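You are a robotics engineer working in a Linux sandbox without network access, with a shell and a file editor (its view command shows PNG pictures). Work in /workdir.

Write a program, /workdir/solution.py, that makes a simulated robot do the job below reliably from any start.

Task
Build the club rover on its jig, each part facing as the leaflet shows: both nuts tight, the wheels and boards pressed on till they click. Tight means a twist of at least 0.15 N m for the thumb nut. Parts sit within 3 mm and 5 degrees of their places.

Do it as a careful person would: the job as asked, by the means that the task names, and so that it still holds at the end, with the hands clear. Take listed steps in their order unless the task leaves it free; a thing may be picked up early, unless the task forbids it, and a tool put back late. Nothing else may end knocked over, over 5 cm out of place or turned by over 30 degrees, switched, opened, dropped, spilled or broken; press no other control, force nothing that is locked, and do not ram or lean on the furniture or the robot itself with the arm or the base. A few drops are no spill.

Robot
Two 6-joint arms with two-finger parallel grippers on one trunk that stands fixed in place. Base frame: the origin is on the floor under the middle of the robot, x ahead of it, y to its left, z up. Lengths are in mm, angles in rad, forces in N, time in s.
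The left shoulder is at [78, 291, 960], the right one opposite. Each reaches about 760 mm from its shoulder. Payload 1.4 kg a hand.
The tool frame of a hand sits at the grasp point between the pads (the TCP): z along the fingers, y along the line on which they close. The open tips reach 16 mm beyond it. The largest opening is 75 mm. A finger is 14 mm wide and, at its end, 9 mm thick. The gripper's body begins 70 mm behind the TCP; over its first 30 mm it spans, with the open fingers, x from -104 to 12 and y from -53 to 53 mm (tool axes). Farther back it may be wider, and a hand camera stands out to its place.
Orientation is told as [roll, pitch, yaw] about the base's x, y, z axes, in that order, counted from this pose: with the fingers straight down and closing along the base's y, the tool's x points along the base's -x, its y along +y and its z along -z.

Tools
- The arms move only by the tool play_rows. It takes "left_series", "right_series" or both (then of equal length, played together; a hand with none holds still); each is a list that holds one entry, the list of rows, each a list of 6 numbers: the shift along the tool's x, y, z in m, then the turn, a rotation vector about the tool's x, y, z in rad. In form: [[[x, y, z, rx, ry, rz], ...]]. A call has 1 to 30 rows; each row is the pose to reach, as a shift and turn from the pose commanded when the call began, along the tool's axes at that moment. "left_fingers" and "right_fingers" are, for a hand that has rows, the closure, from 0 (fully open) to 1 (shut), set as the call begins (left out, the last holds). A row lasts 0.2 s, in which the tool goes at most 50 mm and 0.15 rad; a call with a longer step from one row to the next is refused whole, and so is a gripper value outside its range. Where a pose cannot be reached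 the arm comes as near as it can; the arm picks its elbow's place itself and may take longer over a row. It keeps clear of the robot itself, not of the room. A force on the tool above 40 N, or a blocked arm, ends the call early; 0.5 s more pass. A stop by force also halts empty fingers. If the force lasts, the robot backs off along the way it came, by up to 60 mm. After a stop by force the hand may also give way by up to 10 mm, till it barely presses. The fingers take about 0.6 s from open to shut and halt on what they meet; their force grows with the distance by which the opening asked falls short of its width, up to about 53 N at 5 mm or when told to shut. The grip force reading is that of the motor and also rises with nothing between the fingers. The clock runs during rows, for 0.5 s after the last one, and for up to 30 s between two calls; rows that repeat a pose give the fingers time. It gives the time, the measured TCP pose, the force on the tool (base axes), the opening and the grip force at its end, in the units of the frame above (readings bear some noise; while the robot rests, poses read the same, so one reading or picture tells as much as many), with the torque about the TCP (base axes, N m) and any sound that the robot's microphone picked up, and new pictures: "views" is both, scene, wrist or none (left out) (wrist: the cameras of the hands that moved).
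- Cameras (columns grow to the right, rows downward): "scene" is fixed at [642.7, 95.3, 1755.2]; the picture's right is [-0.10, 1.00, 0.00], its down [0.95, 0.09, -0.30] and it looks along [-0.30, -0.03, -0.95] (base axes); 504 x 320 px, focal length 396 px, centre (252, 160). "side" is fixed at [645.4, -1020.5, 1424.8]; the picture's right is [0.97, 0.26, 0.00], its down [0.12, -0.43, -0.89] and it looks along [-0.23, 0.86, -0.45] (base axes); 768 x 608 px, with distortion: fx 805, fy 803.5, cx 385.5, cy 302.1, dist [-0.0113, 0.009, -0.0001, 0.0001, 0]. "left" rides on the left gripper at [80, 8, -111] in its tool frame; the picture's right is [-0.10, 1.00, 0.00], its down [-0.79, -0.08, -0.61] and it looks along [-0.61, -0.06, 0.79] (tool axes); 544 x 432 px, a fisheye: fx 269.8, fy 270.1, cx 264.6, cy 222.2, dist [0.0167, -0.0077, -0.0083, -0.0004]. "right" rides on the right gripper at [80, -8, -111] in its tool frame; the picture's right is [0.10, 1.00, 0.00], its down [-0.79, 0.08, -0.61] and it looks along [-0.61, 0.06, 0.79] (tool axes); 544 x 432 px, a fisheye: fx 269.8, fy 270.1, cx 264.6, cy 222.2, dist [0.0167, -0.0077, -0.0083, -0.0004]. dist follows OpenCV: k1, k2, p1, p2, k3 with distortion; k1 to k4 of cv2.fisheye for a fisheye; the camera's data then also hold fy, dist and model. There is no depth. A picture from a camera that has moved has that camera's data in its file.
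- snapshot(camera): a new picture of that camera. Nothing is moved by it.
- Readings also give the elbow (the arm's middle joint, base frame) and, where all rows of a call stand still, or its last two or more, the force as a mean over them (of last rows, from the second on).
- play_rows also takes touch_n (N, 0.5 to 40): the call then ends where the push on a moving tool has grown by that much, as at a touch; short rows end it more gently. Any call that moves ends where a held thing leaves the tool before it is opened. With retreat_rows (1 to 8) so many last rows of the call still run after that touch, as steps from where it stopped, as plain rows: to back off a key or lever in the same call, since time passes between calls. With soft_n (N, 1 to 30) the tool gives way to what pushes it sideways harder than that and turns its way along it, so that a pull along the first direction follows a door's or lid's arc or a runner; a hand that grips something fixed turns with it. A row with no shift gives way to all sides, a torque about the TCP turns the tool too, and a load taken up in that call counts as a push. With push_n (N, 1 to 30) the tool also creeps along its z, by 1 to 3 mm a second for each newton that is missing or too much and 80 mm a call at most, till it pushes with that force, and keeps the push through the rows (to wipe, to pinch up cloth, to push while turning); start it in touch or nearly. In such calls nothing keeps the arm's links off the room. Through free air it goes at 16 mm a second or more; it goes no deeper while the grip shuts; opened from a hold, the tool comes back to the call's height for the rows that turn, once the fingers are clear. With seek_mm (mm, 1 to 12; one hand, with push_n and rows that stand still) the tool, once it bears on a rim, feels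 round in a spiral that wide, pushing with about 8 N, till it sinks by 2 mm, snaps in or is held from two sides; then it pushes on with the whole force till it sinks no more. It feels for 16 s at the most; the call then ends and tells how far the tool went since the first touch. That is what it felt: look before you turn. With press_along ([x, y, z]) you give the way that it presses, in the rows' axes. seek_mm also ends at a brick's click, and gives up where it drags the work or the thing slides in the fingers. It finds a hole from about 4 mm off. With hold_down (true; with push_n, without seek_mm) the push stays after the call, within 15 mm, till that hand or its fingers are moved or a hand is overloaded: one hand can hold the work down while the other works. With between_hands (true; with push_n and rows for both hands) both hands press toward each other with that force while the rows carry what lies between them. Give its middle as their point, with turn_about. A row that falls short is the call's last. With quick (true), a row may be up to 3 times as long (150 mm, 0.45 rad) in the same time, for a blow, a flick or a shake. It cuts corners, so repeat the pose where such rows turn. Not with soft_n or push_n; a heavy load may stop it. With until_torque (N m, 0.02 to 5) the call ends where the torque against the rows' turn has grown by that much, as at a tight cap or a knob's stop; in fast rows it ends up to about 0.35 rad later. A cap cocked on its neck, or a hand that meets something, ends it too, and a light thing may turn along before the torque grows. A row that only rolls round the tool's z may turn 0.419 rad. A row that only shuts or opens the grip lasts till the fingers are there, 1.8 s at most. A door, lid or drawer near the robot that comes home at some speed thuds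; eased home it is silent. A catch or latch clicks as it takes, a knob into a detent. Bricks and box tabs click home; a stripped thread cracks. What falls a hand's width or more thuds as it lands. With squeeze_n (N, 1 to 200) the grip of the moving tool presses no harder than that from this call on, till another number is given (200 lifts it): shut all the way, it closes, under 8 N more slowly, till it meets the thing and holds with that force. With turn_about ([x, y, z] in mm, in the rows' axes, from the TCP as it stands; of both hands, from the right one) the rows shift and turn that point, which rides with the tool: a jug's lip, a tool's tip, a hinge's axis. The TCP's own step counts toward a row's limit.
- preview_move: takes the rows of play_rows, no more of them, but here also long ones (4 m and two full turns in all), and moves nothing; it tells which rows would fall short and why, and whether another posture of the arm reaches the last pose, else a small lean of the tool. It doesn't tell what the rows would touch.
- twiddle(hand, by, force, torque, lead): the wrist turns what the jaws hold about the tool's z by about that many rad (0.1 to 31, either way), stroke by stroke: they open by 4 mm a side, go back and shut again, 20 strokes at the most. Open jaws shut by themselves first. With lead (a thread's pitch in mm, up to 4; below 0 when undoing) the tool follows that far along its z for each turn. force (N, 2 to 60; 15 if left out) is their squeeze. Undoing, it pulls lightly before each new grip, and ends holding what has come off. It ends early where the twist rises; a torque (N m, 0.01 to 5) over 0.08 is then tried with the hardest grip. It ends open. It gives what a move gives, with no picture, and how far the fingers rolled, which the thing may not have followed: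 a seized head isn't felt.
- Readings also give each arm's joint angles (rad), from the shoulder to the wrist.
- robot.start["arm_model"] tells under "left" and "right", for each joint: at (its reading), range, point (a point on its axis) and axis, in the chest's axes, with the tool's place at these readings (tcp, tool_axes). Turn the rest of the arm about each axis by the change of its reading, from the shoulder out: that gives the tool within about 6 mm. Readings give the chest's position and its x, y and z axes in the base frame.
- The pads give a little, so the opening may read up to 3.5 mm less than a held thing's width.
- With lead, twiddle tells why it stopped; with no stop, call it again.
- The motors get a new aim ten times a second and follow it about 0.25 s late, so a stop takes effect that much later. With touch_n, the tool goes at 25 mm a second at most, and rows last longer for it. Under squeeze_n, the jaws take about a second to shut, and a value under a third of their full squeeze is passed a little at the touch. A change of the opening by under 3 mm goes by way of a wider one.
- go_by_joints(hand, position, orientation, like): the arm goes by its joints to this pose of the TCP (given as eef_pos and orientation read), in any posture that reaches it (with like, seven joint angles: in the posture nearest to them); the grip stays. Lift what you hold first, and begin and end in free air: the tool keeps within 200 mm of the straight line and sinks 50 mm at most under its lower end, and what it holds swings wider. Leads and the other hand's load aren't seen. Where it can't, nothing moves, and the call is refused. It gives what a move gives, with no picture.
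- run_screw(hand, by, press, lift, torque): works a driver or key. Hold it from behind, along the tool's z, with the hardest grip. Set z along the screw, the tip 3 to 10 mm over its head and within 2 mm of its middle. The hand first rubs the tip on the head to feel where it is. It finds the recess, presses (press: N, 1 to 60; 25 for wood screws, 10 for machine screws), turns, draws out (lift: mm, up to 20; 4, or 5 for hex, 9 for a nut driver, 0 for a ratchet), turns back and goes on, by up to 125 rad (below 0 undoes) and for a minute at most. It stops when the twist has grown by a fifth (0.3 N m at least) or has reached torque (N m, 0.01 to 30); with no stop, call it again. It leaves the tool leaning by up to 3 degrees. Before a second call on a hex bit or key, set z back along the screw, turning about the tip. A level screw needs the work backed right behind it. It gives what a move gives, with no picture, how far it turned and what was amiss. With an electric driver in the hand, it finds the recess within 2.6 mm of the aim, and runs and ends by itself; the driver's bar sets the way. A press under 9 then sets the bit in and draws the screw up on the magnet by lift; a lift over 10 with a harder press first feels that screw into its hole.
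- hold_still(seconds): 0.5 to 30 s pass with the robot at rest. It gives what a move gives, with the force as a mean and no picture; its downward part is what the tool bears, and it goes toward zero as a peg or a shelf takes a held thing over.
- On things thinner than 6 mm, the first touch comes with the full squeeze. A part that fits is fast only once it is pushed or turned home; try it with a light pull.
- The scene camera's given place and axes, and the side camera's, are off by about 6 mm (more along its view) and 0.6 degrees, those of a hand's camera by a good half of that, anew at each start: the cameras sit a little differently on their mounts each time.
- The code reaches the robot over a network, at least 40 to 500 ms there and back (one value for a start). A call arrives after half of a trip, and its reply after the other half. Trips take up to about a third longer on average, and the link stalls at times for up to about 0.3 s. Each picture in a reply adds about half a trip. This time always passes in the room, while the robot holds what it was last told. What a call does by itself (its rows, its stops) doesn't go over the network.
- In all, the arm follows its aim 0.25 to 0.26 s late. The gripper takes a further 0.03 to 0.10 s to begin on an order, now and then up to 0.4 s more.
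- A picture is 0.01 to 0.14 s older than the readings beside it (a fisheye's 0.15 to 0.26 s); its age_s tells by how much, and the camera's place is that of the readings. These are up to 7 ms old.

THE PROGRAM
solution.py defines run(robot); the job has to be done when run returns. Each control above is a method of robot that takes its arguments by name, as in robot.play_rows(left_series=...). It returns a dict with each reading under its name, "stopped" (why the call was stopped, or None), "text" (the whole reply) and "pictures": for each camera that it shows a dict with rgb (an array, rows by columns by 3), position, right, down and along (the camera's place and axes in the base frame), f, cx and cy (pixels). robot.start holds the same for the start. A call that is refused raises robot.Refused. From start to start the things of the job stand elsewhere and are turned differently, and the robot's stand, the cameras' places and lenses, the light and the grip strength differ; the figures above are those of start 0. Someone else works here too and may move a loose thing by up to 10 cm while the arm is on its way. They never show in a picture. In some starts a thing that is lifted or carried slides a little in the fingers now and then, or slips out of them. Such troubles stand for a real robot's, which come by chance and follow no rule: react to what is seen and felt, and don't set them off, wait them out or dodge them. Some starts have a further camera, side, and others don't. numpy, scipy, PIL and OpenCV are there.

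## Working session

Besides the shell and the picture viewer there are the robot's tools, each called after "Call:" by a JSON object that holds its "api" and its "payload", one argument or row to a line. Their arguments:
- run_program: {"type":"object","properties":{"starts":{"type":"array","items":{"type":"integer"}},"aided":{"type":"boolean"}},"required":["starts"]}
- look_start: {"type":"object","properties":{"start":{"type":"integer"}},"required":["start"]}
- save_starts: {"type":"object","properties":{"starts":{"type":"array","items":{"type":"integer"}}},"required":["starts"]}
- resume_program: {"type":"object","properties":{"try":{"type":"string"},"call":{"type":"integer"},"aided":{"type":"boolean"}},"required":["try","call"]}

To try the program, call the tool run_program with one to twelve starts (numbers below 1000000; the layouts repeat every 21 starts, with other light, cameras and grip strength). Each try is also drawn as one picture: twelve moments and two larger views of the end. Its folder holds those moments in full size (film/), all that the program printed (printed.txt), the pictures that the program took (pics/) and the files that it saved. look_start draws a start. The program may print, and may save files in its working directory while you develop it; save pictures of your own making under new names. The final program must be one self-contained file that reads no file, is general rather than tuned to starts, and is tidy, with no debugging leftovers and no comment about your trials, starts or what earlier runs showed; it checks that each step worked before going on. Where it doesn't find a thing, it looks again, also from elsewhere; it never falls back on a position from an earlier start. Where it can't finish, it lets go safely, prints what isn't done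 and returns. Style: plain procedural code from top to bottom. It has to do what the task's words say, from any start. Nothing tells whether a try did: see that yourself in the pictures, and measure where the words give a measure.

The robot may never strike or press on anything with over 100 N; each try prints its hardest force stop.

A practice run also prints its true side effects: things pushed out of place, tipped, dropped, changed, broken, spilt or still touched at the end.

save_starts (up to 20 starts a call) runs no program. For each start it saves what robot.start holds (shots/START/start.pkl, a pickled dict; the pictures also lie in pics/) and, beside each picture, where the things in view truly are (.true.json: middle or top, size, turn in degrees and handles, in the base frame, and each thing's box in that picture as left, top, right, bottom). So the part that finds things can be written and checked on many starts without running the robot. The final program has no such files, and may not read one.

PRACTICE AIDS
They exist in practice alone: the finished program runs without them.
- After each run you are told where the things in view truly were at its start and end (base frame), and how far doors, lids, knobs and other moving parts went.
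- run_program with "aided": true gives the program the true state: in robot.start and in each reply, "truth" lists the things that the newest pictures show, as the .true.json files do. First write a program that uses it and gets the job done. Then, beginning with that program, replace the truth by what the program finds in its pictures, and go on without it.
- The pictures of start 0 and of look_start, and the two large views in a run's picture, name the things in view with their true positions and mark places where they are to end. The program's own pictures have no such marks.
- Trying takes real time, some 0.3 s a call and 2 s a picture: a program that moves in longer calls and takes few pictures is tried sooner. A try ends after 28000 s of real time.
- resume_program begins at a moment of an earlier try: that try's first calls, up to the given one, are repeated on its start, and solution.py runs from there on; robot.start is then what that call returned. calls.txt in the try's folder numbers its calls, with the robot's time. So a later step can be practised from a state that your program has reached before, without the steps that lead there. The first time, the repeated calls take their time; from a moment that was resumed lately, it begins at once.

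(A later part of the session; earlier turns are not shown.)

```bash
cd /workdir; cat dev/src/k_handle.py
```

```text
# ---------------------------------------------------------------- picking up and laying down

def between_pads(grasp, tool):
    """The pose that a part takes in the hand: the pads set its side and two of its angles."""
    step = to_step(inverse(grasp) @ tool) * (1, 0, 1, 0, 1, 0)
    return inverse(grasp @ from_step(step))


def close_on(job, arm, part, move):
    """Brings the open fingers from their standoff round the part and shuts them. Gives the part's pose in the hand."""
    goal = part.pose @ move.grasp
    creep(job, arm, goal @ shift(0, 0, -14))
    for _ in range(4):
        hover(job, arm, goal, 1.1, 4)
        tool = inverse(part.pose) @ actual(job, arm)
        print(" close", rel(actual(job, arm), goal)[:3], rim_bite(part.kind, tool, move.true.grasp, move.true.width).round(1) if move.true else "", end=" ")  #dbg
        if move.true is None or part.kind.round_about is None or rim_bite(part.kind, tool, move.true.grasp, move.true.width) > 2.3:
            break
    else:
        raise Trouble(f"the fingers fall short of the {part.name}")
    stay(job, arm, 3 if move.true is None else 7, 0, squeeze_n=200 if move.true is None else 20)
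    print("gap", arm.gap, move.width)  #dbg
    true = move.true or move
    if not true.width - 5 < arm.gap < move.width + 2.5:
        raise Trouble(f"the {part.name} is not between the fingers")
    turned = np.clip((move.width - arm.gap) / max(move.width - true.width, 1), 0, 1)
    return between_pads(between(move.grasp, true.grasp, 11)[int(10 * turned)], tool)


def confirm_place(job, arm, part):
    """Looks whether the part still lies where the hand is about to reach for it, and how exactly."""
    view = hands_seen_from(job, look(job, arm))
    found = refit_lying(job, part, part.pose, [view] + part.views[:2])
    in_sight, edges, colour = presence(job, part, found.pose, view)
    print(" refit", round(found.score, 2), np.round([in_sight, edges, colour], 2), view.sure, rel(found.pose, part.pose), end="")  #dbg
    missing = in_sight > 0.5 and view.sure and (edges < 0.2 and colour < 0.8 or edges < 0.36 and edges * colour < 0.15)
    found_again = part.missed_at is not None and norm(part.missed_at - part.spot) < 4 and edges > 0.08
    if missing and not found_again:
        part.missed_at = part.spot
        raise Trouble(f"the {part.name} is not where it was")
    if edges > 0.2:
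        part.pose = found.pose


def lift_off(job, arm):
    """Lifts the held part off the bench, and draws it out from under the robot's plate if it lies there."""
    under = PLATE_FRONT + 15 - carry(job.jig @ arm.held.pose, arm.held.kind.shape.corners)[:, 0].min()
    tool = commanded(job, arm)
    steps = [(0, 0), (0, 14), (max(under, 0) / 3, 22), (max(under, 0), 25)]
    follow(job, arm, [shift(out * job.jig[0, :3] + up * UP) @ tool for out, up in steps], 12)


def pick(job, part, move):
    arm = move.arm
    print("##", part.name, arm.hand, move.width, show(move.start @ move.grasp), f"LOOSE {move.spare:.1f}" if move.true else show(move.goal @ move.grasp) if hasattr(move, "goal") else "LIFT", round(move.cost, 1), "t", job.robot.last["time_s"])  #dbg
    part.pose, job.heard = move.start, []
    travel_to(job, arm, part.pose @ move.grasp @ shift(0, 0, -STANDOFF), opening_for(move.width))
    confirm_place(job, arm, part)
    arm.grip = close_on(job, arm, part, move)
    arm.held, arm.width, part.origin = part, (move.true or move).width, part.pose
    lose_sight_of(part)
    if way_to_go(job, part) is None:
        lift_off(job, arm)


def check_grip(job, arm, views, askew=False):
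    if arm.gap < arm.width - 6:
        raise Trouble(f"the {arm.held.name} has slipped out")
    found = refit_widely(job, arm.held, arm.held.pose, views, 4, 0.2) if askew else refit_held(job, arm, views)
    grip, arm.fit = inverse(actual(job, arm)) @ found.pose, found.score
    print(" grip", round(found.score, 2), found.count, rel(grip, arm.grip))  #dbg
    if found.score * found.count > 8:
        arm.grip, arm.held.pose = grip, found.pose


def hand_over(job, giver, move):
    """Holds the part out for the other hand, which takes it with the grasp of `move`."""
    part, taker = giver.held, move.arm
    park(job, taker)
    travel_to(job, giver, move.start @ inverse(giver.grip))
    check_grip(job, giver, [look(job, giver)])
    travel_to(job, taker, part.pose @ move.grasp @ shift(0, 0, -STANDOFF - 15), opening_for(move.width))
    for back in (STANDOFF, 24):
        creep(job, taker, part.pose @ move.grasp @ shift(0, 0, -back))
        found = refit_widely(job, part, part.pose, [hands_seen_from(job, look(job, taker))], 5, 0.04)
        print(" offered", round(found.score, 2), found.count, rel(found.pose, part.pose))  #dbg
        if found.score < 0.25:
            raise Trouble(f"the {taker.hand} hand does not see the {part.name} in the other")
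        giver.grip, part.pose = inverse(actual(job, giver)) @ found.pose, found.pose
    taker.grip = close_on(job, taker, part, move)
    taker.held, taker.width = part, move.width
    release(job, giver, 8)
    park(job, giver)
    check_grip(job, taker, [look(job, taker)])


def relax(job, arm):
    """Takes the load off the hand where it stands."""
    play(job, arm, np.linspace(aimed(arm), arm.q + arm.lead, 4)[1:])


def release(job, arm, most=26):
    """Opens the fingers, as far as there is room, and draws them back."""
    part, arm.held = arm.held, None
    tool, heights = actual(job, arm), height_map(job, [part])[0]
    room = [clearance(heights, tool, pad_points(arm.gap + more)) for more in range(0, most + 2, 2)]
    more = max(8, 2 * np.argmin(np.r_[room, -99] > min(room[0], 1) - 0.5) - 4)
    stay(job, arm, 3, min(75, arm.gap + more))
    for back in (12, STANDOFF):
        with suppress(Trouble):
            creep(job, arm, tool @ shift(0, 0, -back))
    return part


def lay_down(job, arm, pose):
    travel_to(job, arm, shift(0, 0, 20) @ pose @ inverse(arm.grip))
    check_grip(job, arm, [look(job, arm)])
    for height in (7, -0.5):
        creep(job, arm, shift(0, 0, height) @ pose @ inverse(arm.grip))
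    arm.held.pose = pose
    lose_sight_of(release(job, arm, 16))


def put_aside(job, arm):
    """Lays the held part down on the mat as the grip allows, if possible so that it can go straight on to its place from there."""
    part, maps = arm.held, height_map(job, [arm.held])
    held = Record(poses=inverse(arm.grip)[None], widths=np.array([arm.gap + 1]).round(), costs=np.zeros(1))
    stops, spots = list(set_downs(job, part, maps)), free_spots(job, part, maps)
    for axes, risk in ((part.origin[:3, :3], 9), (FINGERS_DOWN @ arm.grip[:3, :3], 25)):
        level = pose_of(axes, -axes @ part.kind.middle)
        level[2, 3] += MAT - carry(level, part.kind.shape.corners)[:, 2].min()
        stops += [(shift(*spot, 0) @ turn(2, yaw) @ level, risk) for spot in spots for yaw in np.arange(12) * np.pi / 6]
    options = {}
    for pose, risk in stops:
        for lift in (0, 3, 8, 14)[:2 if risk < 25 else 4]:
            cost, poses = grasp_costs(job, arm, held, shift(0, 0, lift) @ pose @ part.kind.turns, maps)
            options.setdefault(risk, []).extend([(risk + cost[0] + lift, poses[0])] * int(np.isfinite(cost[0])))
    grasps = some_grasps(grasps_for(part.kind), thinned(grasps_for(part.kind).costs, 500))
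    to_go = next(for_both_arms(job, seat_costs, part, grasps, maps))

    def whole_cost(option):
        takes = next(for_both_arms(job, grasp_costs, grasps, option[1] @ part.kind.turns[::3], maps))
        return option[0] + min((takes + to_go).min(), 10 + 8 * np.isinf(takes).all() - 8 * np.isfinite(takes).mean())
    cheapest = [option for alike in options.values() for option in sorted(alike, key=lambda option: option[0])[:12]]
    for _, pose in sorted(cheapest, key=whole_cost):
        if way_to(job, arm, solve(job, arm, shift(0, 0, 20) @ pose @ inverse(arm.grip))[0]) is not None:
            return lay_down(job, arm, pose)
    raise Trouble(f"there is no place to lay the {part.name} down")


def watch(job, arm, part, earlier=()):
    """A list of the other hand's view of a part while this hand works there, from another side than the earlier ones. It may be empty."""
    other, tool = job.arms[OTHER[arm.hand]], actual(job, arm)
    target = carry(part.pose, part.kind.middle)
    q, sights, fars = viewpoints(job, other, target, (180, 220, 260, 310, 370))
    free = np.flatnonzero(arms_apart(job, other, q, arm.q) > 48)
    q, sights, fars = q[free], sights[free], fars[free]
    own = unit(target - (tool @ mount_pose(arm))[:3, 3])
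    scene = [(gripper(arm.gap), tool)] + known_parts(job, part)
    spots = carry(part.pose, part.kind.shape.corners[::len(part.kind.shape.corners) // 7]) * 0.9 + 0.1 * target
    hidden = np.mean([cast(scene, shift(spot), -sights)[0] < 500 for spot in spots], 0)
    cost = fars / 150 - 1.5 * norm(np.cross(sights, own)) + 0.15 * norm(q - other.q) + 2 * hidden + 3 * np.abs(sights[:, 2] + 0.6)
    for view in earlier:
        cost += 6 * np.maximum(sights @ unit(target - view.pose[:3, 3]) - 0.8, 0)
    for index in np.argsort(cost)[:6]:
        if route(job, other, q[index]) is not None:
            print(" watch", fars[index], round(hidden[index], 1), sights[index].round(1), end="")  #dbg
            return [view for view in [look_from(job, other, q[index])] if view]
    return []


# ---------------------------------------------------------------- putting in

MOST_LEAD, MOST_PRESSES = 70.0, 4
FEELING_SPOTS = np.array([(radius * np.cos(2.4 * n), radius * np.sin(2.4 * n)) for n, radius in enumerate((0, 1.2, 1.2, 1.4, 1.6, 1.8))])


def way_left(job, arm, seat):
    """How far the held part still is from its seat, along its way in."""
    return (job.chassis @ seat - arm.held.pose)[:3, 3] @ arm.held.way


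def on_way(job, arm, seat, left):
    """The tool's pose when the held part is still `left` mm from its seat, which is given in the chassis' frame."""
    return shift(-arm.held.way * left) @ job.chassis @ seat @ inverse(arm.grip)


def press(job, arm, tools, forces):
    """Plays tool poses while the soft joints press the held part, or else the fingertips, on with these forces."""
    q = joints_for(job, arm, np.array(tools))
    point = carry(tools[-1], 16 * UP) if arm.held is None else carry(arm.held.pose, arm.held.plug)
    give = [force_offset(job, arm, q[-1], point, force) for force in np.eye(3)]
    return play(job, arm, q + arm.lead + np.array(forces) @ give)


def is_in(job, arm, seat):
    return clicked(job) or way_left(job, arm, seat) < arm.held.stroke - arm.held.drop - arm.held.sink


def corner_first(job, arm, seat):
    """Dips one corner of the held part into its bay, slides it into the bay's corner and levels it there."""
    part, maps = arm.held, height_map(job, [arm.held])
    at_rim, options = on_way(job, arm, seat, part.stroke - part.drop), []
    for toward in np.array([(x, y, 0) for x in SIDES for y in SIDES[part.kind is MOTOR:]]):
        low = (at_rim @ arm.grip)[:3, 3] + (toward - UP) * part.foot
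        slant = np.array([0, 0, 0, -0.065 * toward[1], 0.13 * toward[0], 0])
        deepest = shift(low - 3 * UP) @ from_step(slant) @ shift(-low) @ at_rim
        room = np.minimum([clearance(maps[1], deepest, pad_points(arm.gap)), clearance(maps[1], deepest, body_points(arm.gap)) - 4,
                           solve(job, arm, shift(7 * UP + 4 * toward) @ deepest)[1] * 60], 3)
        options.append((norm(low - at_rim[:3, 3]) / 30 - room.min() - 0.2 * room.sum(), toward, low, slant))
    _, toward, low, slant = min(options, key=lambda option: option[0])

    def tool(offset, share=1.0):
        return shift(low + offset) @ from_step(share * slant) @ shift(-low) @ at_rim
    start, end = -toward * (2.5, 3.5, 0), 4 * toward
    hover(job, arm, tool(start + 4 * UP), (1.2, 1.8, 2), 3, arm.grip)
    print("  hover", toward[:2], rel(part.pose, tool(start + 4 * UP) @ arm.grip)[:3], end="")  #dbg
    offsets = np.r_[np.linspace(start + 4 * UP, start - 3 * UP, 6)[1:], np.linspace(start, end, 7)[1:] - 3 * UP]
    tools = [tool(offset) for offset in offsets] + [tool(end - (4 - share) * UP, share) for share in np.linspace(1, 0, 7)[1:]]
    press(job, arm, tools, np.outer([0, 0, 0, 0.8, 1.6] + [2] * 12, -UP))
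    print(" level", rel(part.pose, job.chassis @ seat)[:3], end="")  #dbg
    there = (part.pose - at_rim @ arm.grip)[:3, 3] * (1, 1, 0) - 0.5 * toward
    press(job, arm, [tool(offset - 5.5 * UP, 0) for offset in np.linspace(end, there, 4)[1:]], [-2 * UP] * 3)
    print(" end", rel(part.pose, job.chassis @ seat), is_in(job, arm, seat))  #dbg
    return is_in(job, arm, seat)


def feel_in(job, arm, seat, aside):
    """Sets the held part on the rim of its place, a little `aside`, and feels about, pressing lightly, until it slips in."""
    part = arm.held
    rim, level = part.stroke - part.drop, part.way == 0
    aim = shift(aside @ np.eye(3)[level]) @ seat
    hover(job, arm, on_way(job, arm, aim, rim + 3), np.where(level, 0.7, 1.5), 4, arm.grip @ shift(part.plug))
    print("  hover", rel(part.pose, job.chassis @ seat), end="")  #dbg
    press(job, arm, [on_way(job, arm, aim, rim + left) for left in (2, 1, 0, -1, -2, -3, -3)], np.outer((0, 0, 0, 0, 0.5, 1, 1.6), part.way))
    lead, drag, middle, spots = np.zeros(3), 2.0, carry(job.chassis @ seat, part.plug), list(FEELING_SPOTS[:5] @ np.eye(3)[level])
    for _ in range(9):
        print(" ", rel(part.pose, job.chassis @ seat)[:3], end="")  #dbg
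        if is_in(job, arm, seat) or not spots:
            break
        way = unit((middle + spots[0] - carry(part.pose, part.plug)) * level)
        leads = np.linspace(lead, spots[0] + drag * way, 5)[1:]
        press(job, arm, [shift(step) @ on_way(job, arm, seat, rim - 3) for step in leads], [1.3 * part.way] * 4)
        short = (middle + spots[0] - carry(part.pose, part.plug)) @ way
        lead, drag, spots = leads[-1], np.clip(drag + 0.7 * short, 0.5, 9), spots[int(short < 2):]
    print(" ", is_in(job, arm, seat))  #dbg
    return is_in(job, arm, seat)


def push_home(job, arm, seat):
    """Presses the held part home; a part that should click is pressed harder until it does. Tells whether it is home."""
    part = arm.held
    yielding = force_offset(job, arm, arm.q, carry(part.pose, part.plug), part.way)
    most = MOST_LEAD / apart(actual(job, arm), true_tool(job, arm, arm.q + yielding))[0]
    for force in np.unique(np.minimum(part.forces, most)):
        if clicked(job):
            break
        aside = (part.pose - job.chassis @ seat)[:3, 3] * (part.way == 0)
        goal = shift(0.7 * aside) @ on_way(job, arm, seat, -part.drop if part.clicks else 0)
        press(job, arm, [goal] * 3, np.outer((0.7, 0.85, 1), force * part.way))
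        print("  push", round(force, 1), rel(part.pose, job.chassis @ seat)[:3], *job.heard, end="")  #dbg
    print()  #dbg
    return clicked(job) or not part.clicks


def clicked(job):
    """Whether the last thing heard since the part was taken was a click rather than a coming off."""
    return job.heard[-1:] == [1]


def measure(job, arm, watched, anew=False):
    """Looks at the held part and the chassis with both hands' cameras, and if told to also from a new side."""
    views = [look(job, arm)] + ([hands_seen_from(job, look(job, job.arms[OTHER[arm.hand]]))] if watched else [])
    views += watch(job, arm, arm.held, views[1:]) if anew else []
    refit_chassis(job, views)
    if arm.held is not None:
        check_grip(job, arm, views)
    return views


def off_home(job, part):
    """How far a part is from its place along its way in and across it, and by how many degrees it is turned."""
    homes = job.chassis @ part.home @ part.kind.turns
    angle = apart(homes, part.pose)[1].min()
    if part.kind.round_about is not None:
        angle = np.degrees(np.arccos(min(homes[0, :3, part.kind.round_about] @ part.pose[:3, part.kind.round_about], 1)))
    left = (homes[0] - part.pose)[:3, 3]
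    return left @ part.way, norm(left * (part.way == 0)), angle


def way_to_go(job, part):
    """For a nut on its stud, a wheel on its shaft or a board in its socket, the way that is left. Else None."""
    along, across, angle = off_home(job, part)
    engaged = (part.clicks or part.kind is NUT) and -3 < along < part.stroke - 1.5 and across < 2.5 and angle < 8
    return along if engaged else None


def stays_put(job, part, attempt):
    """Whether a held part is seen to be far enough in to be let go. Pins that have entered would lift the chassis if drawn out."""
    along, across, angle = off_home(job, part)
    print("  stays", np.round([along, across, angle], 1))  #dbg
    if part.kind is NUT:
        return 0 < along < 7.8 and across < 3 and angle < 14
    return -3 < along < (min(4.5 + 0.3 * attempt, 5.1) if part.kind is SONAR else 3.5) and across < 2.5 and angle < 8


def grip_higher(job, arm, seat):
    """Shifts the fingers up on a part that stands in its socket, if they would touch down before it is home."""
    pose, lacking = arm.held.pose, -clearance(height_map(job, [arm.held])[0], on_way(job, arm, seat, 0), pad_points(arm.gap))
    print(" lacking", lacking)  #dbg
    if 1 < lacking < 9:
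        stay(job, arm, 3, arm.gap + 5)
        hover(job, arm, shift(0, 0, lacking + 1.5) @ actual(job, arm), 1.2, 3)
        stay(job, arm, 3, 0)
        arm.grip = inverse(actual(job, arm)) @ pose


def check_seated(job, views):
    """Makes sure that the parts which only rest in their places, till a nut holds them, have not been knocked out."""
    built = [part for part in job.parts if part.done]
    for part in built if not any(part.fast for part in built) else ():
        in_sight, edges, colour = np.reshape([presence(job, part, part.pose, view) for view in views if view.sure], (-1, 3)).T
        if in_sight.sum() > 0.7 and in_sight @ (edges + colour / 10 - 0.3) < 0:
            for undone in [other for other in built if other is part or other.kind is CLAMP]:
                undone.done = False
                lose_sight_of(undone)
            raise Trouble(f"the {part.name} has come out of its place")


def put_in(job, arm, goal):
    """Brings the held part into its place, lets go and looks where it has come to rest."""
    part, seat, views = arm.held, inverse(job.chassis) @ goal, []
    part.turns = 0
    if way_to_go(job, part) is None:
        travel_to(job, arm, on_way(job, arm, seat, part.stroke - part.drop + 8))
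        views = [look(job, arm)]
        check_grip(job, arm, views)
        views += watch(job, arm, part)
        refit_chassis(job, views)
        check_grip(job, arm, views)
        for attempt, aside in enumerate(FEELING_SPOTS[[0, 0, 1, 2, 3, 0, 4, 5]] * (1 + 0.3 * min(part.tries, 2))):
            if attempt:
                creep(job, arm, on_way(job, arm, seat, part.stroke - part.drop + 7))
                views = measure(job, arm, len(views) > 1, attempt % 3 == 2)
            if arm.fit < 0.35:
                views = measure(job, arm, len(views) > 1)
            if arm.fit < 0.23:
                raise Trouble(f"it is not clear how the {part.name} sits in the fingers")
            check_seated(job, views)
            if corner_first(job, arm, seat) if part.foot else feel_in(job, arm, seat, aside):
                if push_home(job, arm, seat) and part.kind is not NUT:
                    break
                relax(job, arm)
                measure(job, arm, len(views) > 1)
                if stays_put(job, part, attempt):
                    break
                if part.kind is SONAR:
                    grip_higher(job, arm, seat)
        else:
            creep(job, arm, on_way(job, arm, seat, part.stroke - part.drop + 9))
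            raise Trouble(f"the {part.name} does not go in")
    else:
        push_home(job, arm, seat)
    relax(job, arm)
    release(job, arm)
    part.pose = job.chassis @ shift(-part.way * 5 * (part.kind is NUT)) @ pose_of(seat[:3, :3], part.home[:3, 3])
    if part.kind is CLAMP:
        homes = job.chassis @ part.home @ part.kind.turns
        part.pose = homes[apart(homes, part.pose)[1].argmin()]
    part.fast = clicked(job)
    views = measure(job, arm, len(views) > 1)
    check_place(job, part, views)
    if part.kind is CLAMP:
        check_seated(job, views)


def check_place(job, part, views):
    """Finds a part at or near its place and notes whether it is done.

    A part that is seen to be home, and gives no click however often it is pressed, has clicked unheard.
    """
    found = refit(job, part, part.pose, views)
    part.pose = found.pose
    lose_sight_of(part)
    along, across, angle = off_home(job, part)
    print(" END", round(found.score, 2), np.round([along, across, angle], 1), "chassis", rel(job.chassis @ shift(0, 0, DECK), shift(0, 0, DECK))[[0, 1, 5]], job.heard)  #dbg
    part.plain = found.score > 0.3 and way_to_go(job, part) is not None
    if part.clicks:
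        part.presses = (part.presses + 1) * (part.plain and along < 2)
        part.done = part.fast or part.presses >= MOST_PRESSES
        part.tries += not part.done
    else:
        level = angle < (8 if part.kind is NUT else 6.5 if part.kind is MOTOR else 4.5)
        part.done = (part.fast or part.kind is not NUT) and found.score > 0.25 and -3.5 < along < 2 and across < 2.6 and level
    if part.done and part.clicks:
        part.pose = job.chassis @ part.home


def draw_nearer(job, part, drag):
    """Rests the tip of a shut hand on a part at the edge of the arm's reach and draws it nearer."""
    arm, planned_for = drag.arm, carry(part.pose, part.kind.middle)
    print("## drag", part.name, arm.hand, show(drag.tool), drag.way.round(2), round(drag.spare, 1))  #dbg
    travel_to(job, arm, shift(0, 0, 15) @ drag.tool, 0)
    confirm_place(job, arm, part)
    start = shift(carry(part.pose, part.kind.middle) - planned_for) @ drag.tool
    hover(job, arm, shift(0, 0, 4) @ start, (1.2, 1.2, 2), 5)
    print(" hover", rel(actual(job, arm), start), end="")  #dbg
    press(job, arm, [shift(0, 0, up) @ start for up in (3, 2, 1, 0, 0, 0)], np.outer((0, 0, 0, 0.6, 1.2, 1.8), -UP))
    print(" down", rel(actual(job, arm), start), end="")  #dbg
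    landed = actual(job, arm)
    tools = [shift(far * drag.way) @ start for far in np.linspace(0, DRAG, 19)]
    press(job, arm, tools, [-1.8 * UP] * len(tools))
    print(" drawn", rel(actual(job, arm), start))  #dbg
    part.pose = shift((actual(job, arm) - landed)[:3, 3] * (1, 1, 0)) @ part.pose
    lose_sight_of(part)
    creep(job, arm, shift(0, 0, 25) @ actual(job, arm), 7)


def fetch(job, part, move):
    """Takes a part from an awkward place to the open mat. If the fingers hardly reach round it, it is only drawn nearer."""
    drag = plan_drag(job, part) if move is None or (move.true is not None and move.spare < 1.2) else None
    if drag is not None:
        return draw_nearer(job, part, drag)
    if move is None:
        raise Trouble(f"no hand can get at the {part.name}")
    pick(job, part, move)
    check_grip(job, move.arm, [look(job, move.arm)], askew=move.true is not None)
    put_aside(job, move.arm)
    part.fetched = True


def move_part(job, part):
    """Takes a part to its place, or to where it can be grasped better."""
    move = plan_move(job, part) or (plan_move(job, part, 0.45) if part.fetched else None)
    if move is None:
        return fetch(job, part, plan_fetch(job, part))
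    pick(job, part, move)
    if move.taker is not None:
        print("## over to", move.taker.width, show(move.taker.start @ move.taker.grasp), show(move.taker.goal @ move.taker.grasp))  #dbg
        hand_over(job, move.arm, move.taker)
        move = move.taker
    if move.final:
        put_in(job, move.arm, move.goal)
    else:
        lay_down(job, move.arm, move.goal)
```

```bash
cd /workdir; cat dev/src/m_main.py; cat dev/src/i_find.py
```

```text
# ---------------------------------------------------------------- the job

TRIES = 12


def draw_back(job, arm):
    """Takes a hand a little way back and up from whatever it is near."""
    regain_aim(job, arm)
    tool = actual(job, arm)
    if clearance(height_map(job, [arm.held])[2], tool, hand_points(arm)) < 15:
        back = -arm.held.way * 14 if arm.held is not None and way_to_go(job, arm.held) is not None else -tool[:3, 2] * 20
        for step in (back, back + 15 * UP):
            with suppress(Trouble):
                creep(job, arm, shift(step) @ tool, 5)


def recover(job):
    """Gets both hands empty and clear after something went wrong."""
    for arm in sorted(job.arms.values(), key=lambda arm: arm.held is not None):
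        with suppress(Trouble):
            if arm.held is not None and arm.gap < arm.width - 6:
                part, arm.held = arm.held, None
                lose_sight_of(part)
                part.pose, part.spot[2] = None, MAT + 10
            elif arm.held is not None and way_to_go(job, arm.held) is not None:
                relax(job, arm)
                release(job, arm)
            elif arm.held is None:
                stay(job, arm, 2, min(75, max(arm.gap + 6, 20)))
            draw_back(job, arm)
            if arm.held is not None:
                put_aside(job, arm)
        if arm.held is not None:
            with suppress(Trouble):
                release(job, arm)


def set_back(job, part, trouble):
    print(f"{trouble}; trying again")
    part.tries += 1
    recover(job)
    lose_sight_of(part)


def clear_the_way(job, part):
    """Takes away the loose parts that lie where this one has to pass on its way in."""
    way_in = job.chassis @ between(part.home, shift(-part.way * (part.stroke + 14)) @ part.home, 6)
    for other in job.parts:
        if other is not part and not other.done and other.pose is not None and way_to_go(job, other) is None:
            if distance_to(part.kind.shape, carry(inverse(way_in) @ other.pose, other.kind.shape.points[::7])).min() < 8:
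                locate(job, other)
                fetch(job, other, plan_fetch(job, other))


def build_in(job, part):
    """Works on a part until it is in its place. An earlier part that is knocked out meanwhile is put back first."""
    for _ in range(TRIES):
        for earlier in takewhile(lambda other: other is not part, job.parts):
            if not earlier.done:
                build_in(job, earlier)
        try:
            clear_the_way(job, part)
            locate(job, part)
            if part.kind is NUT and way_to_go(job, part) is not None:
                tighten(job, part)
            else:
                move_part(job, part)
        except (Trouble, ValueError) as trouble:
            isinstance(trouble, Trouble) or __import__("traceback").print_exc(file=__import__("sys").stdout)  #dbg
            set_back(job, part, trouble)
        if part.done:
            return
    raise Trouble(f"the {part.name} could not be built in")


def press_again(job):
    """If something was heard to come off, presses the wheels and boards in turn till as many have clicked as are on."""
    fitted = [part for part in job.parts if part.clicks and part.done]
    for part in fitted[-2::-1] + fitted[::-1]:
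        if job.clicks >= len(fitted):
            break
        move = plan_move(job, part)
        if move is not None and move.final and move.taker is None:
            print("PRESS AGAIN", job.clicks, len(fitted))  #dbg
            part.done, part.presses = False, MOST_PRESSES - 1
            build_in(job, part)
    job.clicks = len(fitted)


def barred_later(job, number):
    """Whether a part is harder to get at once the parts before it are built in than it is now."""
    built = [Record(**{**vars(part), "pose": part.home}) for part in job.parts[:number]]
    later = plan_fetch(Record(**{**vars(job), "parts": built + job.parts[number:]}), job.parts[number])
    now = plan_fetch(job, job.parts[number]) if later is None or later.true is not None else None
    return now is not None and (later is None or now.cost < later.cost - 0.5)


def fetch_early(job):
    """Takes to the open mat those parts which the half-built rover would bar the hands from."""
    for number, part in enumerate(job.parts):
        for _ in range(4):
            try:
                if part.pose is None:
                    locate(job, part)
                if not barred_later(job, number):
                    break
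                locate(job, part)
                fetch(job, part, plan_fetch(job, part))
            except (Trouble, ValueError) as trouble:
                isinstance(trouble, Trouble) or __import__("traceback").print_exc(file=__import__("sys").stdout)  #dbg
                set_back(job, part, trouble)


def look_round(job):
    """Learns how the arms stand and where the parts lie."""
    for arm in job.arms.values():
        park(job, arm)
    views = survey(job, bench_points())
    for arm in job.arms.values():
        calibrate_mount(arm, [view for view in views if view.hand == arm.hand])
    find_leaflet(job, views)
    find_parts(job, views)
    for part in job.parts:
        if part.pose is None:
            with suppress(Trouble):
                locate(job, part)


def run(robot):
    job = start_job(robot)
    try:
        look_round(job)
        fetch_early(job)
        for part in job.parts:
            build_in(job, part)
            press_again(job)
    except Exception as trouble:
        print(f"Giving up: {trouble}.")
        recover(job)
    for arm in job.arms.values():
        with suppress(Trouble):
            park(job, arm)
    missing = [part.name for part in job.parts if not part.done]
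    print("Not done: " + ", ".join(missing) + "." if missing else "The rover is built.")


# ---------------------------------------------------------------- finding the parts

def surroundings(job, part):
    return [(job.setting, EYE)] + known_parts(job, part)


def hands_seen_from(job, view):
    """The view, with the robot's own stand and other gripper among the things that may hide something."""
    other = job.arms[OTHER[view.hand]]
    view.near = view.near[:1] + [(gripper(other.gap), actual(job, other)), (ROBOT_PLATE, inverse(job.jig))]
    return view


def refit(job, part, pose, views, doubt=(3, 3, 3, 0.08, 0.08, 0.08), reaches=(8, 4, 2)):
    return fit_edges(part.kind.shape, pose, views, surroundings(job, part), doubt, reaches, shift(part.kind.middle))


def refit_widely(job, part, pose, views, far, angle):
    """Fits a part whose pose may be off by about so many mm and rad."""
    random, middle = np.random.default_rng(0), shift(part.kind.middle)
    doubt = np.array([far] * 3 + [angle] * 3)
    best = refit(job, part, pose, views, doubt * 0.7)
    for step in random.normal(0, 0.7, (14 if best.score < 0.5 else 0, 6)) * doubt:
        found = fit_edges(part.kind.shape, pose @ middle @ from_step(step) @ inverse(middle), views, surroundings(job, part),
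                          doubt * 0.7, (8, 4, 2), middle, pose)
        best = found if found.score > 1.03 * best.score else best
    return best


def laid_flat(job, part, pose):
    """The resting pose next to this one if the floor under the part is level, else None."""
    kind = part.kind
    corners = carry(pose, kind.shape.corners)
    floors = corners[:, 2] - clearance(floor_map(job, [part]), pose, kind.shape.corners[:, None])
    low = corners[:, 2] < corners[:, 2].min() + 3
    for rest in kind.rests:
        ups = (rest.pose @ kind.turns)[:, 2, :3]
        up = pose[:3, :3] @ ups[(ups @ pose[2, :3]).argmax()]
        if up[2] > np.cos(np.radians(9)):
            middle = carry(pose, kind.middle)
            flat = shift(middle) @ from_step(np.r_[0, 0, 0, np.cross(up, (0, 0, 1))]) @ shift(-middle) @ pose
            drop = carry(flat, kind.shape.corners)[:, 2].min() - floors[low].max()
            if abs(drop) < 3 and (floors[low] > floors[low].max() - 0.5).mean() > 0.3:
                return shift(0, 0, -drop) @ flat
    return None


def refit_lying(job, part, pose, views, reaches=(6, 3, 2)):
    """Fits a loose part, flat on the floor if it seems to lie so."""
    found = refit(job, part, pose, views, (2, 2, 1, 0.04, 0.04, 0.04), reaches)
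    flat = laid_flat(job, part, found.pose)
    if flat is not None:
        pivot = inverse(flat) @ shift(carry(flat, part.kind.middle))
        lying = fit_edges(part.kind.shape, flat, views, surroundings(job, part), (2, 2, 0.2, 0.001, 0.001, 0.04), (3, 2), pivot)
        if lying.score > 0.88 * found.score:
            return lying
    return found


def refit_held(job, arm, views):
    """Fits the held part, which can hardly move but along the pads. Where it doesn't fit, it may have slid there."""
    def fit(slide):
        grip = from_step(slide) @ arm.grip
        return fit_edges(arm.held.kind.shape, actual(job, arm) @ grip, views, surroundings(job, arm.held),
                         (1.5, 0.6, 1.5, 0.015, 0.06, 0.015), (8, 4, 2), inverse(grip))
    found = fit(np.zeros(6))
    if found.score < 0.4:
        slid = max((fit(np.array([x, 0, z, 0, angle, 0])) for x in (-4, 0, 4) for z in (-1, 4) for angle in (-0.22, 0, 0.22)),
                   key=lambda found: found.score)
        if slid.score > 1.2 * found.score:
            return slid
    return found


def refit_chassis(job, views):
    """The chassis has some play in the jig; the parts that are built in go with it."""
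    found = fit_edges(CHASSIS, job.chassis, views, [(BENCH, EYE)] + known_parts(job), (0.7, 0.7, 0.1, 0.001, 0.001, 0.007), (4, 2), shift(0, 0, DECK))
    if found.score > 0.25:
        for part in job.parts:
            if part.done:
                part.pose = found.pose @ inverse(job.chassis) @ part.pose
        job.chassis = found.pose
        job.setting = model(BENCH.solids + [moved(solid, found.pose) for solid in CHASSIS.solids], 3)
    return found.score
```

```bash
cd /workdir; cat dev/src/c_models.py dev/src/c_parts.py
```

```text
# ---------------------------------------------------------------- the bench, the chassis and the gripper

TABLE, MAT, DECK = 740.0, 750.0, 773.6
SIDES = (-1, 1)
STUD = (27.3, 56.15)
STUD_TOP, SOCKET_TOP = DECK + 40.3, DECK + 8.4
BATTERY_BAY, MOTOR_BAY = (0.0, 47.75), (46.55, 46.2)
CONTROLLER_SOCKET, SONAR_SOCKET, LINE_SOCKET = (18.16, -20.8), (0.0, -59.1), (0.0, -80.3)


def frame(paint, x, y, z, wall):
    return [box(paint, (x[0], x[0] + wall), y, z), box(paint, (x[1] - wall, x[1]), y, z),
            box(paint, (x[0] + wall, x[1] - wall), (y[0], y[0] + wall), z),
            box(paint, (x[0] + wall, x[1] - wall), (y[1] - wall, y[1]), z)]


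def socket(x, y, width, length):
    return [box("socket", about(x, width), about(y, length), (DECK, SOCKET_TOP)),
            box("slot", about(x, width - 4.9), about(y, length - 4.9), (SOCKET_TOP, SOCKET_TOP + 0.02))]


def chassis_solids():
    walls = (DECK, DECK + 5.5)
    solids = [box("blue", 120, 172, (DECK - 1.8, DECK))]
    solids += frame("white", (-19, 19), about(BATTERY_BAY[1], 64.3), walls, 2.37)
    solids += socket(*SONAR_SOCKET, 15.9, 7.3) + socket(*LINE_SOCKET, 26.05, 7.3)
    for side in SIDES:
        stud = (side * STUD[0], STUD[1])
        solids += frame("white", about(side * MOTOR_BAY[0], 24.9), about(MOTOR_BAY[1], 71.35), walls, 2.37)
        solids += socket(side * CONTROLLER_SOCKET[0], CONTROLLER_SOCKET[1], 7.3, 44.05)
        solids += [rod("stud", 2, stud, (DECK, 7.6), (DECK + 22.4, 7.6), sides=12),
                   rod("steel", 2, stud, (DECK + 22.4, 4.7), (STUD_TOP, 4.7), sides=12)]
    return solids


def bench_solids():
    """The table, both work boards and the wooden blocks that are fixed to the green one."""
    block = 765.5
    solids = [box("table", 1240, (-204.3, 620), (TABLE - 30, TABLE)),
              box("wood", 720, (-164.9, 144.9), (TABLE, MAT - 0.02)), box("mat", 712.5, (-161.1, 141.1), (MAT - 1, MAT)),
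              box("wood", (366.2, 606), (65.9, 486), (TABLE, MAT - 0.02)), box("navy", (370, 602), (69.7, 482), (MAT - 1, MAT)),
              box("paper", (-346.2, -245.5), (-159.3, -144.8), (MAT, MAT + 0.2)),
              box("wood", about(260.4, 89), (-79.6, 99.8), (MAT, block))]
    for x, y, width, length in ((242.2, 61.2, 2.6, 41.3), (278.6, 61.2, 2.6, 41.3), (260.4, -9.5, 10.8, 2.6), (260.4, -71.7, 20.8, 2.6)):
        solids.append(box("slot", about(x, width), about(y, length), (block, block + 0.02)))
    for side in SIDES:
        solids += [box("wood", about(side * 64.85, 7.5), (-49.8, -15.4), (MAT, 772.7)),
                   box("wood", about(side * 47.8, 14.4), (87, 92.3), (MAT, 772.3)),
                   box("wood", about(side * 48.7, 12.3), (-93.5, -88.2), (MAT, 772.7)),
                   box("wood", about(side * 48, 14.8), 172, (MAT, 771.6)),
                   box("wood", about(side * 160.8, 29.4), about(65.5, 58.2), (MAT, 760.2)),
                   box("wood", about(-260.8 + side * 35.1, 7.4), about(-80, 39.4), (MAT, 757.8))]
    return solids


def finger_solids(gap):
    """Both fingers in the tool's frame. Each section: z, x from and to, thickness at both of these."""
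    sections = ((15.5, -4.6, 5.8, 2.7, 2.7), (6.3, -13.6, 6.1, 3.4, 4.3), (-12, -26.8, 6.3, 4, 7.3), (-38.4, -60, 6.3, 4, 18.3))
    solids = []
    for side in SIDES:
        rings = [[(x, side * (gap / 2 + y), z) for x, y in ((back, 0), (front, 0), (front, thick), (back, thin))]
                 for z, back, front, thin, thick in sections]
        solids += [loft("grey", near, far) for near, far in zip(rings, rings[1:])]
    return solids


def gripper(gap):
    bases = [box("grey", (-97, 7), about(side * (gap / 2 + 11), 24), (-62, -38.4)) for side in SIDES]
    return model(finger_solids(gap) + bases + [box("grey", (-104, 12), 130, (-111, -62))], 20)


BENCH = model(bench_solids(), 3)
CHASSIS = model(chassis_solids(), 2)
SETTING = model(BENCH.solids + CHASSIS.solids, 3)


# ---------------------------------------------------------------- the parts, each in the axes that it has when built in

def battery_solids():
    solids = [box("black", 31.8, 57.6, (-10, -2))] + frame("black", (-15.9, 15.9), (-28.8, 28.8), (-2, 5.3), 1.5)
    for side in SIDES:
        solids += [rod("cell", 1, (side * 7.4, 1.5), (-side * 24.9, 14.4), (side * 12.8, 14.4)),
                   rod("copper", 1, (side * 7.4, 1.5), (side * 12.8, 14.4), (side * 24.9, 14.4))]
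    return solids


def bevelled(paint, width, height, bevel, y):
    x, z = width / 2, height / 2
    ring = [(x, z - bevel), (x - bevel, z), (bevel - x, z), (-x, z - bevel)]
    ring += [(-a, -b) for a, b in ring]
    return loft(paint, *[[(a, at, b) for a, b in ring] for at in y])


def motor_solids():
    return [bevelled("yellow", 18.8, 21.8, 1, (-3.7, 32)), box("yellow", 8.6, (-15, -3.7), 21.6),
            bevelled("steel", 15, 18.8, 3.4, (-27, -3.7)), bevelled("black", 16.3, 18.7, 1, (-31.2, -27)),
            rod("white", 0, (SHAFT_Y, 0), (9.4, 7.5), (15, 7.5), sides=12),
            rod("white", 0, (SHAFT_Y, 0), (15, 4.7), (22.8, 4.7), sides=12)]


def clamp_solids():
    return [box("red", 108, 22, 8)] + [rod("hole", 2, (side * 27.1, 0), (-4.02, 6.3), (4.02, 6.3), sides=12) for side in SIDES]


def nut_solids():
    return [rod("brass", 2, (0, 0), (-2, 22.7), (6.4, 22.7), (7, 21.5), sides=24), rod("brass", 2, (0, 0), (-7, 13), (-2, 13)),
            rod("bore", 2, (0, 0), (-7.02, 5.5), (7.02, 5.5), sides=10)]


def wheel_solids():
    return [rod("black", 0, (0, 0), (-8, 52), (-6, 56), (6, 56), (8, 52), sides=32),
            rod("orange", 0, (0, 0), (0, 41.7), (8.02, 41.7), sides=24), rod("hub", 0, (0, 0), (-8.02, 41.4), (0, 41.4), sides=24)]


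def controller_solids():
    solids = [box("green", 43.9, 52, (-1.6, 0)), box("steel", 12.7, (10, 25.5), (0, 9)),
              box("black", 12.9, about(-6.1, 12.9), (0, 1.5)), box("red", about(12, 4.6), about(-18.2, 4.6), (0, 2.8))]
    for side in SIDES:
        x = side * CONTROLLER_SOCKET[0]
        solids += [box("black", about(x, 6.8), 42.5, (-8.6, -1.6)), box("gold", about(x, 0.8), 39, (-14.7, -8.6))]
    return solids


def line_sensor_solids():
    return [box("maroon", 75.8, 28.7, (-1.6, 0)), box("black", 75.6, (-14, -2.9), (-24.6, -1.6)),
            box("black", 24.2, about(10.7, 6.5), (-8.6, -1.6)), box("gold", 19, about(10.7, 0.8), (-14.7, -8.6))
            ] + [box("trimmer", about(14 * place, 4.7), about(-7.6, 4.7), (0, 2.9)) for place in range(-2, 3)]


def sonar_solids():
    solids = [box("teal", 45.1, 1.6, 21), box("black", 13.6, (-8, 3.5), (-14.6, -10.5)), box("gold", 8.8, 0.8, (-20.8, -14.6)),
              box("black", 26, (0.8, 1.1), 7)]
    for side in SIDES:
        solids += [rod("steel", 1, (side * 13.1, 0), (-12.5, 14.6), (-11.6, 15.8), (-0.8, 15.8)),
                   rod("mesh", 1, (side * 13.1, 0), (-12.52, 12.2), (-12, 12.2))]
    return solids


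# The room that a finger takes, in steps: z from and to, back edge, thickness.
FINGER_STEPS = ((5.5, 16, -7, 9), (-13, 5.5, -31, 10), (-30, -13, -52, 17), (-44, -30, -62, 22))


def body_blocks(gap):
    """The room that the fingers' bases, the gripper's body, the wrist and the camera take: x, half width and z of each block."""
    return (((-97, 8), gap / 2 + 24, (-70, -44)), ((-104, 12), max(54, gap / 2 + 24), (-100, -70)), ((-95, 5), 50, (-200, -100)),
            ((66, 90), 17, (-136, -104)), ((92, 104), 17, (-136, -121)), ((12, 66), 12, (-130, -112)))


def pad_points(gap, outside=True):
    """Points on the bulk of both fingers, or on their inner faces alone, in the tool's frame."""
    points = []
    for start, end, back, thick in FINGER_STEPS:
        for z in np.arange(end, start, -6.2 if end > 0 else -9):
            for x in np.linspace(back, 7, int((7 - back) / (4.6 - min(z, 0) / 8)) + 1):
                points += [(x, side * (gap / 2 + y * thick), z) for side in SIDES for y in ((0, 0.5, 1) if outside else (0,))]
    return np.array(points)


def body_points(gap):
    """Points on the gripper's body, its camera and the wrist, in the tool's frame."""
    points = []
    for x, y, z in body_blocks(gap):
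        counts = [int((b - a) / 22) + 2 for a, b in (x, (-y, y), z)]
        grid = np.stack(np.meshgrid(*[np.linspace(0, 1, count) for count in counts]), -1).reshape(-1, 3)
        grid = grid[((grid == 0) | (grid == 1)).any(1)]
        points.append(grid * (x[1] - x[0], 2 * y, z[1] - z[0]) + (x[0], -y, z[0]))
    return np.concatenate(points)


def distance_to_gripper(points, gap):
    """Lower bound of each point's distance from a gripper whose fingers open a little from this gap."""
    blocks = [(x, (0, y), z) for x, y, z in body_blocks(gap + 8)]
    blocks += [((back, 7), (gap / 2, gap / 2 + thick + 4), (start, end)) for start, end, back, thick in FINGER_STEPS]
    x, y, z = points[..., 0], np.abs(points[..., 1]), points[..., 2]
    return np.min([np.max([np.abs(at - np.mean(span)) - np.ptp(span) / 2 for at, span in zip((x, y, z), block)], 0) for block in blocks], 0)


def grasps_of(shape, pinches):
    """Tool poses in a part's frame, their widths and costs. A pinch is an axis, a width, a cost and spots to hold."""
    poses, widths, costs = [], [], []
    for axis, width, cost, spots in pinches:
        skin = np.r_[pad_points(width + 4.2, False), pad_points(width + 11, False)]
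        for rank, spot in enumerate(spots):
            for way in SIDES:
                start = pose_of(np.roll(np.diag([1.0, way, way]), axis - 1, 0), spot)
                for depth in (4, 8, 12):
                    tools = start @ turn(1, np.radians(np.arange(0, 360, 5))) @ shift(0, 0, -depth)
                    tools = tools[distance_to(shape, carry(tools, skin)).min(1) > 1.8]
                    tools = tools[distance_to(shape, carry(tools, body_points(width)[::3])).min(1) > 6]
                    poses += list(tools)
                    widths += [width] * len(tools)
                    costs += [cost + 0.5 * rank / len(spots) + (depth / 12) ** 2 * 0.5] * len(tools)
    return Record(poses=np.array(poses), widths=np.array(widths), costs=np.array(costs))


def resting_poses(shape, turns):
    """The ways in which a part can lie on a level floor through the origin, each with the angle that tips it over."""
    volumes = np.array([ConvexHull(solid.corners).volume for solid in shape.solids])
    weight_at = volumes @ shape.middles / volumes.sum()
    rests = []
    for plane in np.unique(ConvexHull(shape.corners).equations.round(5), axis=0):
        axes = Rotation.align_vectors([(0, 0, -1)], [plane[:3]])[0].as_matrix()
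        height = -(plane[:3] @ weight_at + plane[3])
        pose = pose_of(axes, (0, 0, height)) @ shift(-weight_at)
        corners = carry(pose, shape.corners)
        margin = -ConvexHull(corners[corners[:, 2] < 0.1, :2], qhull_options="QJ").equations[:, 2].max()
        rests.append(Record(pose=pose, tipping=np.degrees(np.arctan2(margin, height))))
    kept = []
    for rest in sorted(rests, key=lambda rest: -rest.tipping):
        if rest.tipping > 1 and all(((other.pose @ turns)[:, 2, :3] @ rest.pose[2, :3]).max() < 0.985 for other in kept):
            kept.append(rest)
    return kept


def new_kind(name, solids, telling, pinches, turns=(EYE,), round_about=None):
    """`turns` leave the part as it is; a round part may turn freely about one axis."""
    shape = model(solids, 1.5)
    if round_about is not None:
        turns = turn(round_about, np.radians(np.arange(0, 360, 15)))
    return Record(name=name, shape=shape, turns=np.array(turns), round_about=round_about, pinches=pinches, grasps=None,
                  telling=telling.split(), looks=None,
                  rests=resting_poses(shape, np.array(turns)),
                  middle=(shape.corners.min(0) + shape.corners.max(0)) / 2, radius=np.ptp(shape.corners, axis=0).max() / 2)


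SHAFT_Y = 20.3
HALF_TURNS = [turn(axis, np.pi) for axis in range(3)]
BATTERY = new_kind("battery holder", battery_solids(), "cell copper",
                   [(0, 32, 0, [(0, y, z) for y in (0, -12, -20, -26) for z in (1, 3)]), (1, 57.5, 0, [(0, 0, 1)])], (EYE, HALF_TURNS[2]))
MOTOR = new_kind("motor", motor_solids(), "yellow",
                 [(0, 18.8, 0, [(0, y, z) for y in (0, -13, -20, -25, -29) for z in (1.5, -2)]), (2, 22.2, 0, [(0, 4, 0)])])
CLAMP = new_kind("clamp", clamp_solids(), "red",
                 [(1, 22, cost, [(x, 0, z) for x in (0, 12, -12, 44, -44)]) for z, cost in ((0, 0), (2, 1), (4, 2))]
                 + [(2, 8, 1.5, [(x, 3, 0) for x in (0, 44, -44)])], [EYE] + HALF_TURNS)
NUT = new_kind("thumb nut", nut_solids(), "brass", [(1, 22.7, 0, [(0, 0, 3), (0, 0, 5)]), (0, 22.7, 2.5, [(0, 0, 0.5)])], round_about=2)
WHEEL = new_kind("wheel", wheel_solids(), "black orange", [(1, 56, 0, [(0, 0, 0), (3, 0, 0)]), (0, 16, 2.5, [(0, 0, 24)])], round_about=0)
CONTROLLER = new_kind("controller", controller_solids(), "green",
                      [(0, 43.9, 0, [(0, y, -1) for y in (0, -8, 8, -17, 17)]), (1, 52, 0, [(x, 0, -1) for x in (0, 8, -8, 15, -15)])])
LINE_SENSOR = new_kind("line sensor", line_sensor_solids(), "maroon",
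                       [(1, 28.7, 0, [(x, 0, -2) for x in (0, 14, -14, 28, -28)]),
                        (2, 27.5, 0.5, [(x, -8.5, -10.85) for x in (7, -7, 21, -21, 34, -34)])])
SONAR = new_kind("sonar", sonar_solids(), "teal",
                 [(0, 45.1, 0, [(0, -1, 2), (0, -1, 6)]), (1, 13.4, 0, [(x, -5.8, z) for x in (15, -15) for z in (2, 5)]),
                  (2, 21, 0, [(x, -1, 0) for x in (17, -17, 20, -20)]), (2, 15.8, 0.3, [(x, y, 0) for x in (14, -14) for y in (-9, -11)])])


def new_parts():
    """The parts in the leaflet's order, each with its place, the way that it goes in and how far."""
    def part(kind, home, stroke, drop, sink=2.6, forces=(2,), way=(0, 0, -1), side=0, plug=(0, 0, 0), foot=None):
        return Record(kind=kind, name={-1: "left ", 0: "", 1: "right "}[side] + kind.name, home=home, stroke=stroke, drop=drop,
                      sink=sink, forces=forces, way=np.array(way, float), plug=np.array(plug, float), foot=foot,
                      clicks=len(forces) > 1, pose=None, spot=None, missed_at=None, views=[], plain=False,
                      done=False, fast=False, fetched=False, turns=0, presses=0, tries=0)
    axle, board = DECK + 11.2, SOCKET_TOP + 8.6
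    parts = [part(BATTERY, shift(*BATTERY_BAY, DECK + 10), 5.5, 2, foot=(16, 29, 10))]
    parts += [part(MOTOR, shift(side * MOTOR_BAY[0], MOTOR_BAY[1], axle) @ turn(1, np.pi * (side < 0)), 5.5, 2, side=side,
                   foot=(9.4, 32.3, 11.2)) for side in SIDES]
    parts += [part(CLAMP, shift(0, STUD[1], DECK + 26.4), 18, 7)]
    parts += [part(NUT, shift(side * STUD[0], STUD[1], DECK + 37.4), 10, 4, side=side) for side in SIDES]
    parts += [part(WHEEL, shift(side * 70.0, MOTOR_BAY[1] + SHAFT_Y, axle) @ turn(2, np.pi * (side < 0)), 7, 0, 4, (2, 3.5, 5, 7),
                   (-side, 0, 0), side)
              for side in SIDES]
    parts += [part(CONTROLLER, shift(0, CONTROLLER_SOCKET[1], board), 6, 2, forces=(2, 4, 7, 10), plug=(0, 0, -14)),
              part(LINE_SENSOR, shift(0, LINE_SOCKET[1] - 10.7, board), 6, 2, forces=(2, 4, 7, 10), plug=(0, 10.7, -14)),
              part(SONAR, shift(*SONAR_SOCKET, SOCKET_TOP + 14.6), 6, 0, -1.5, (4, 7.5, 10.5, 13), plug=(0, 0, -20.8))]
    return parts
```

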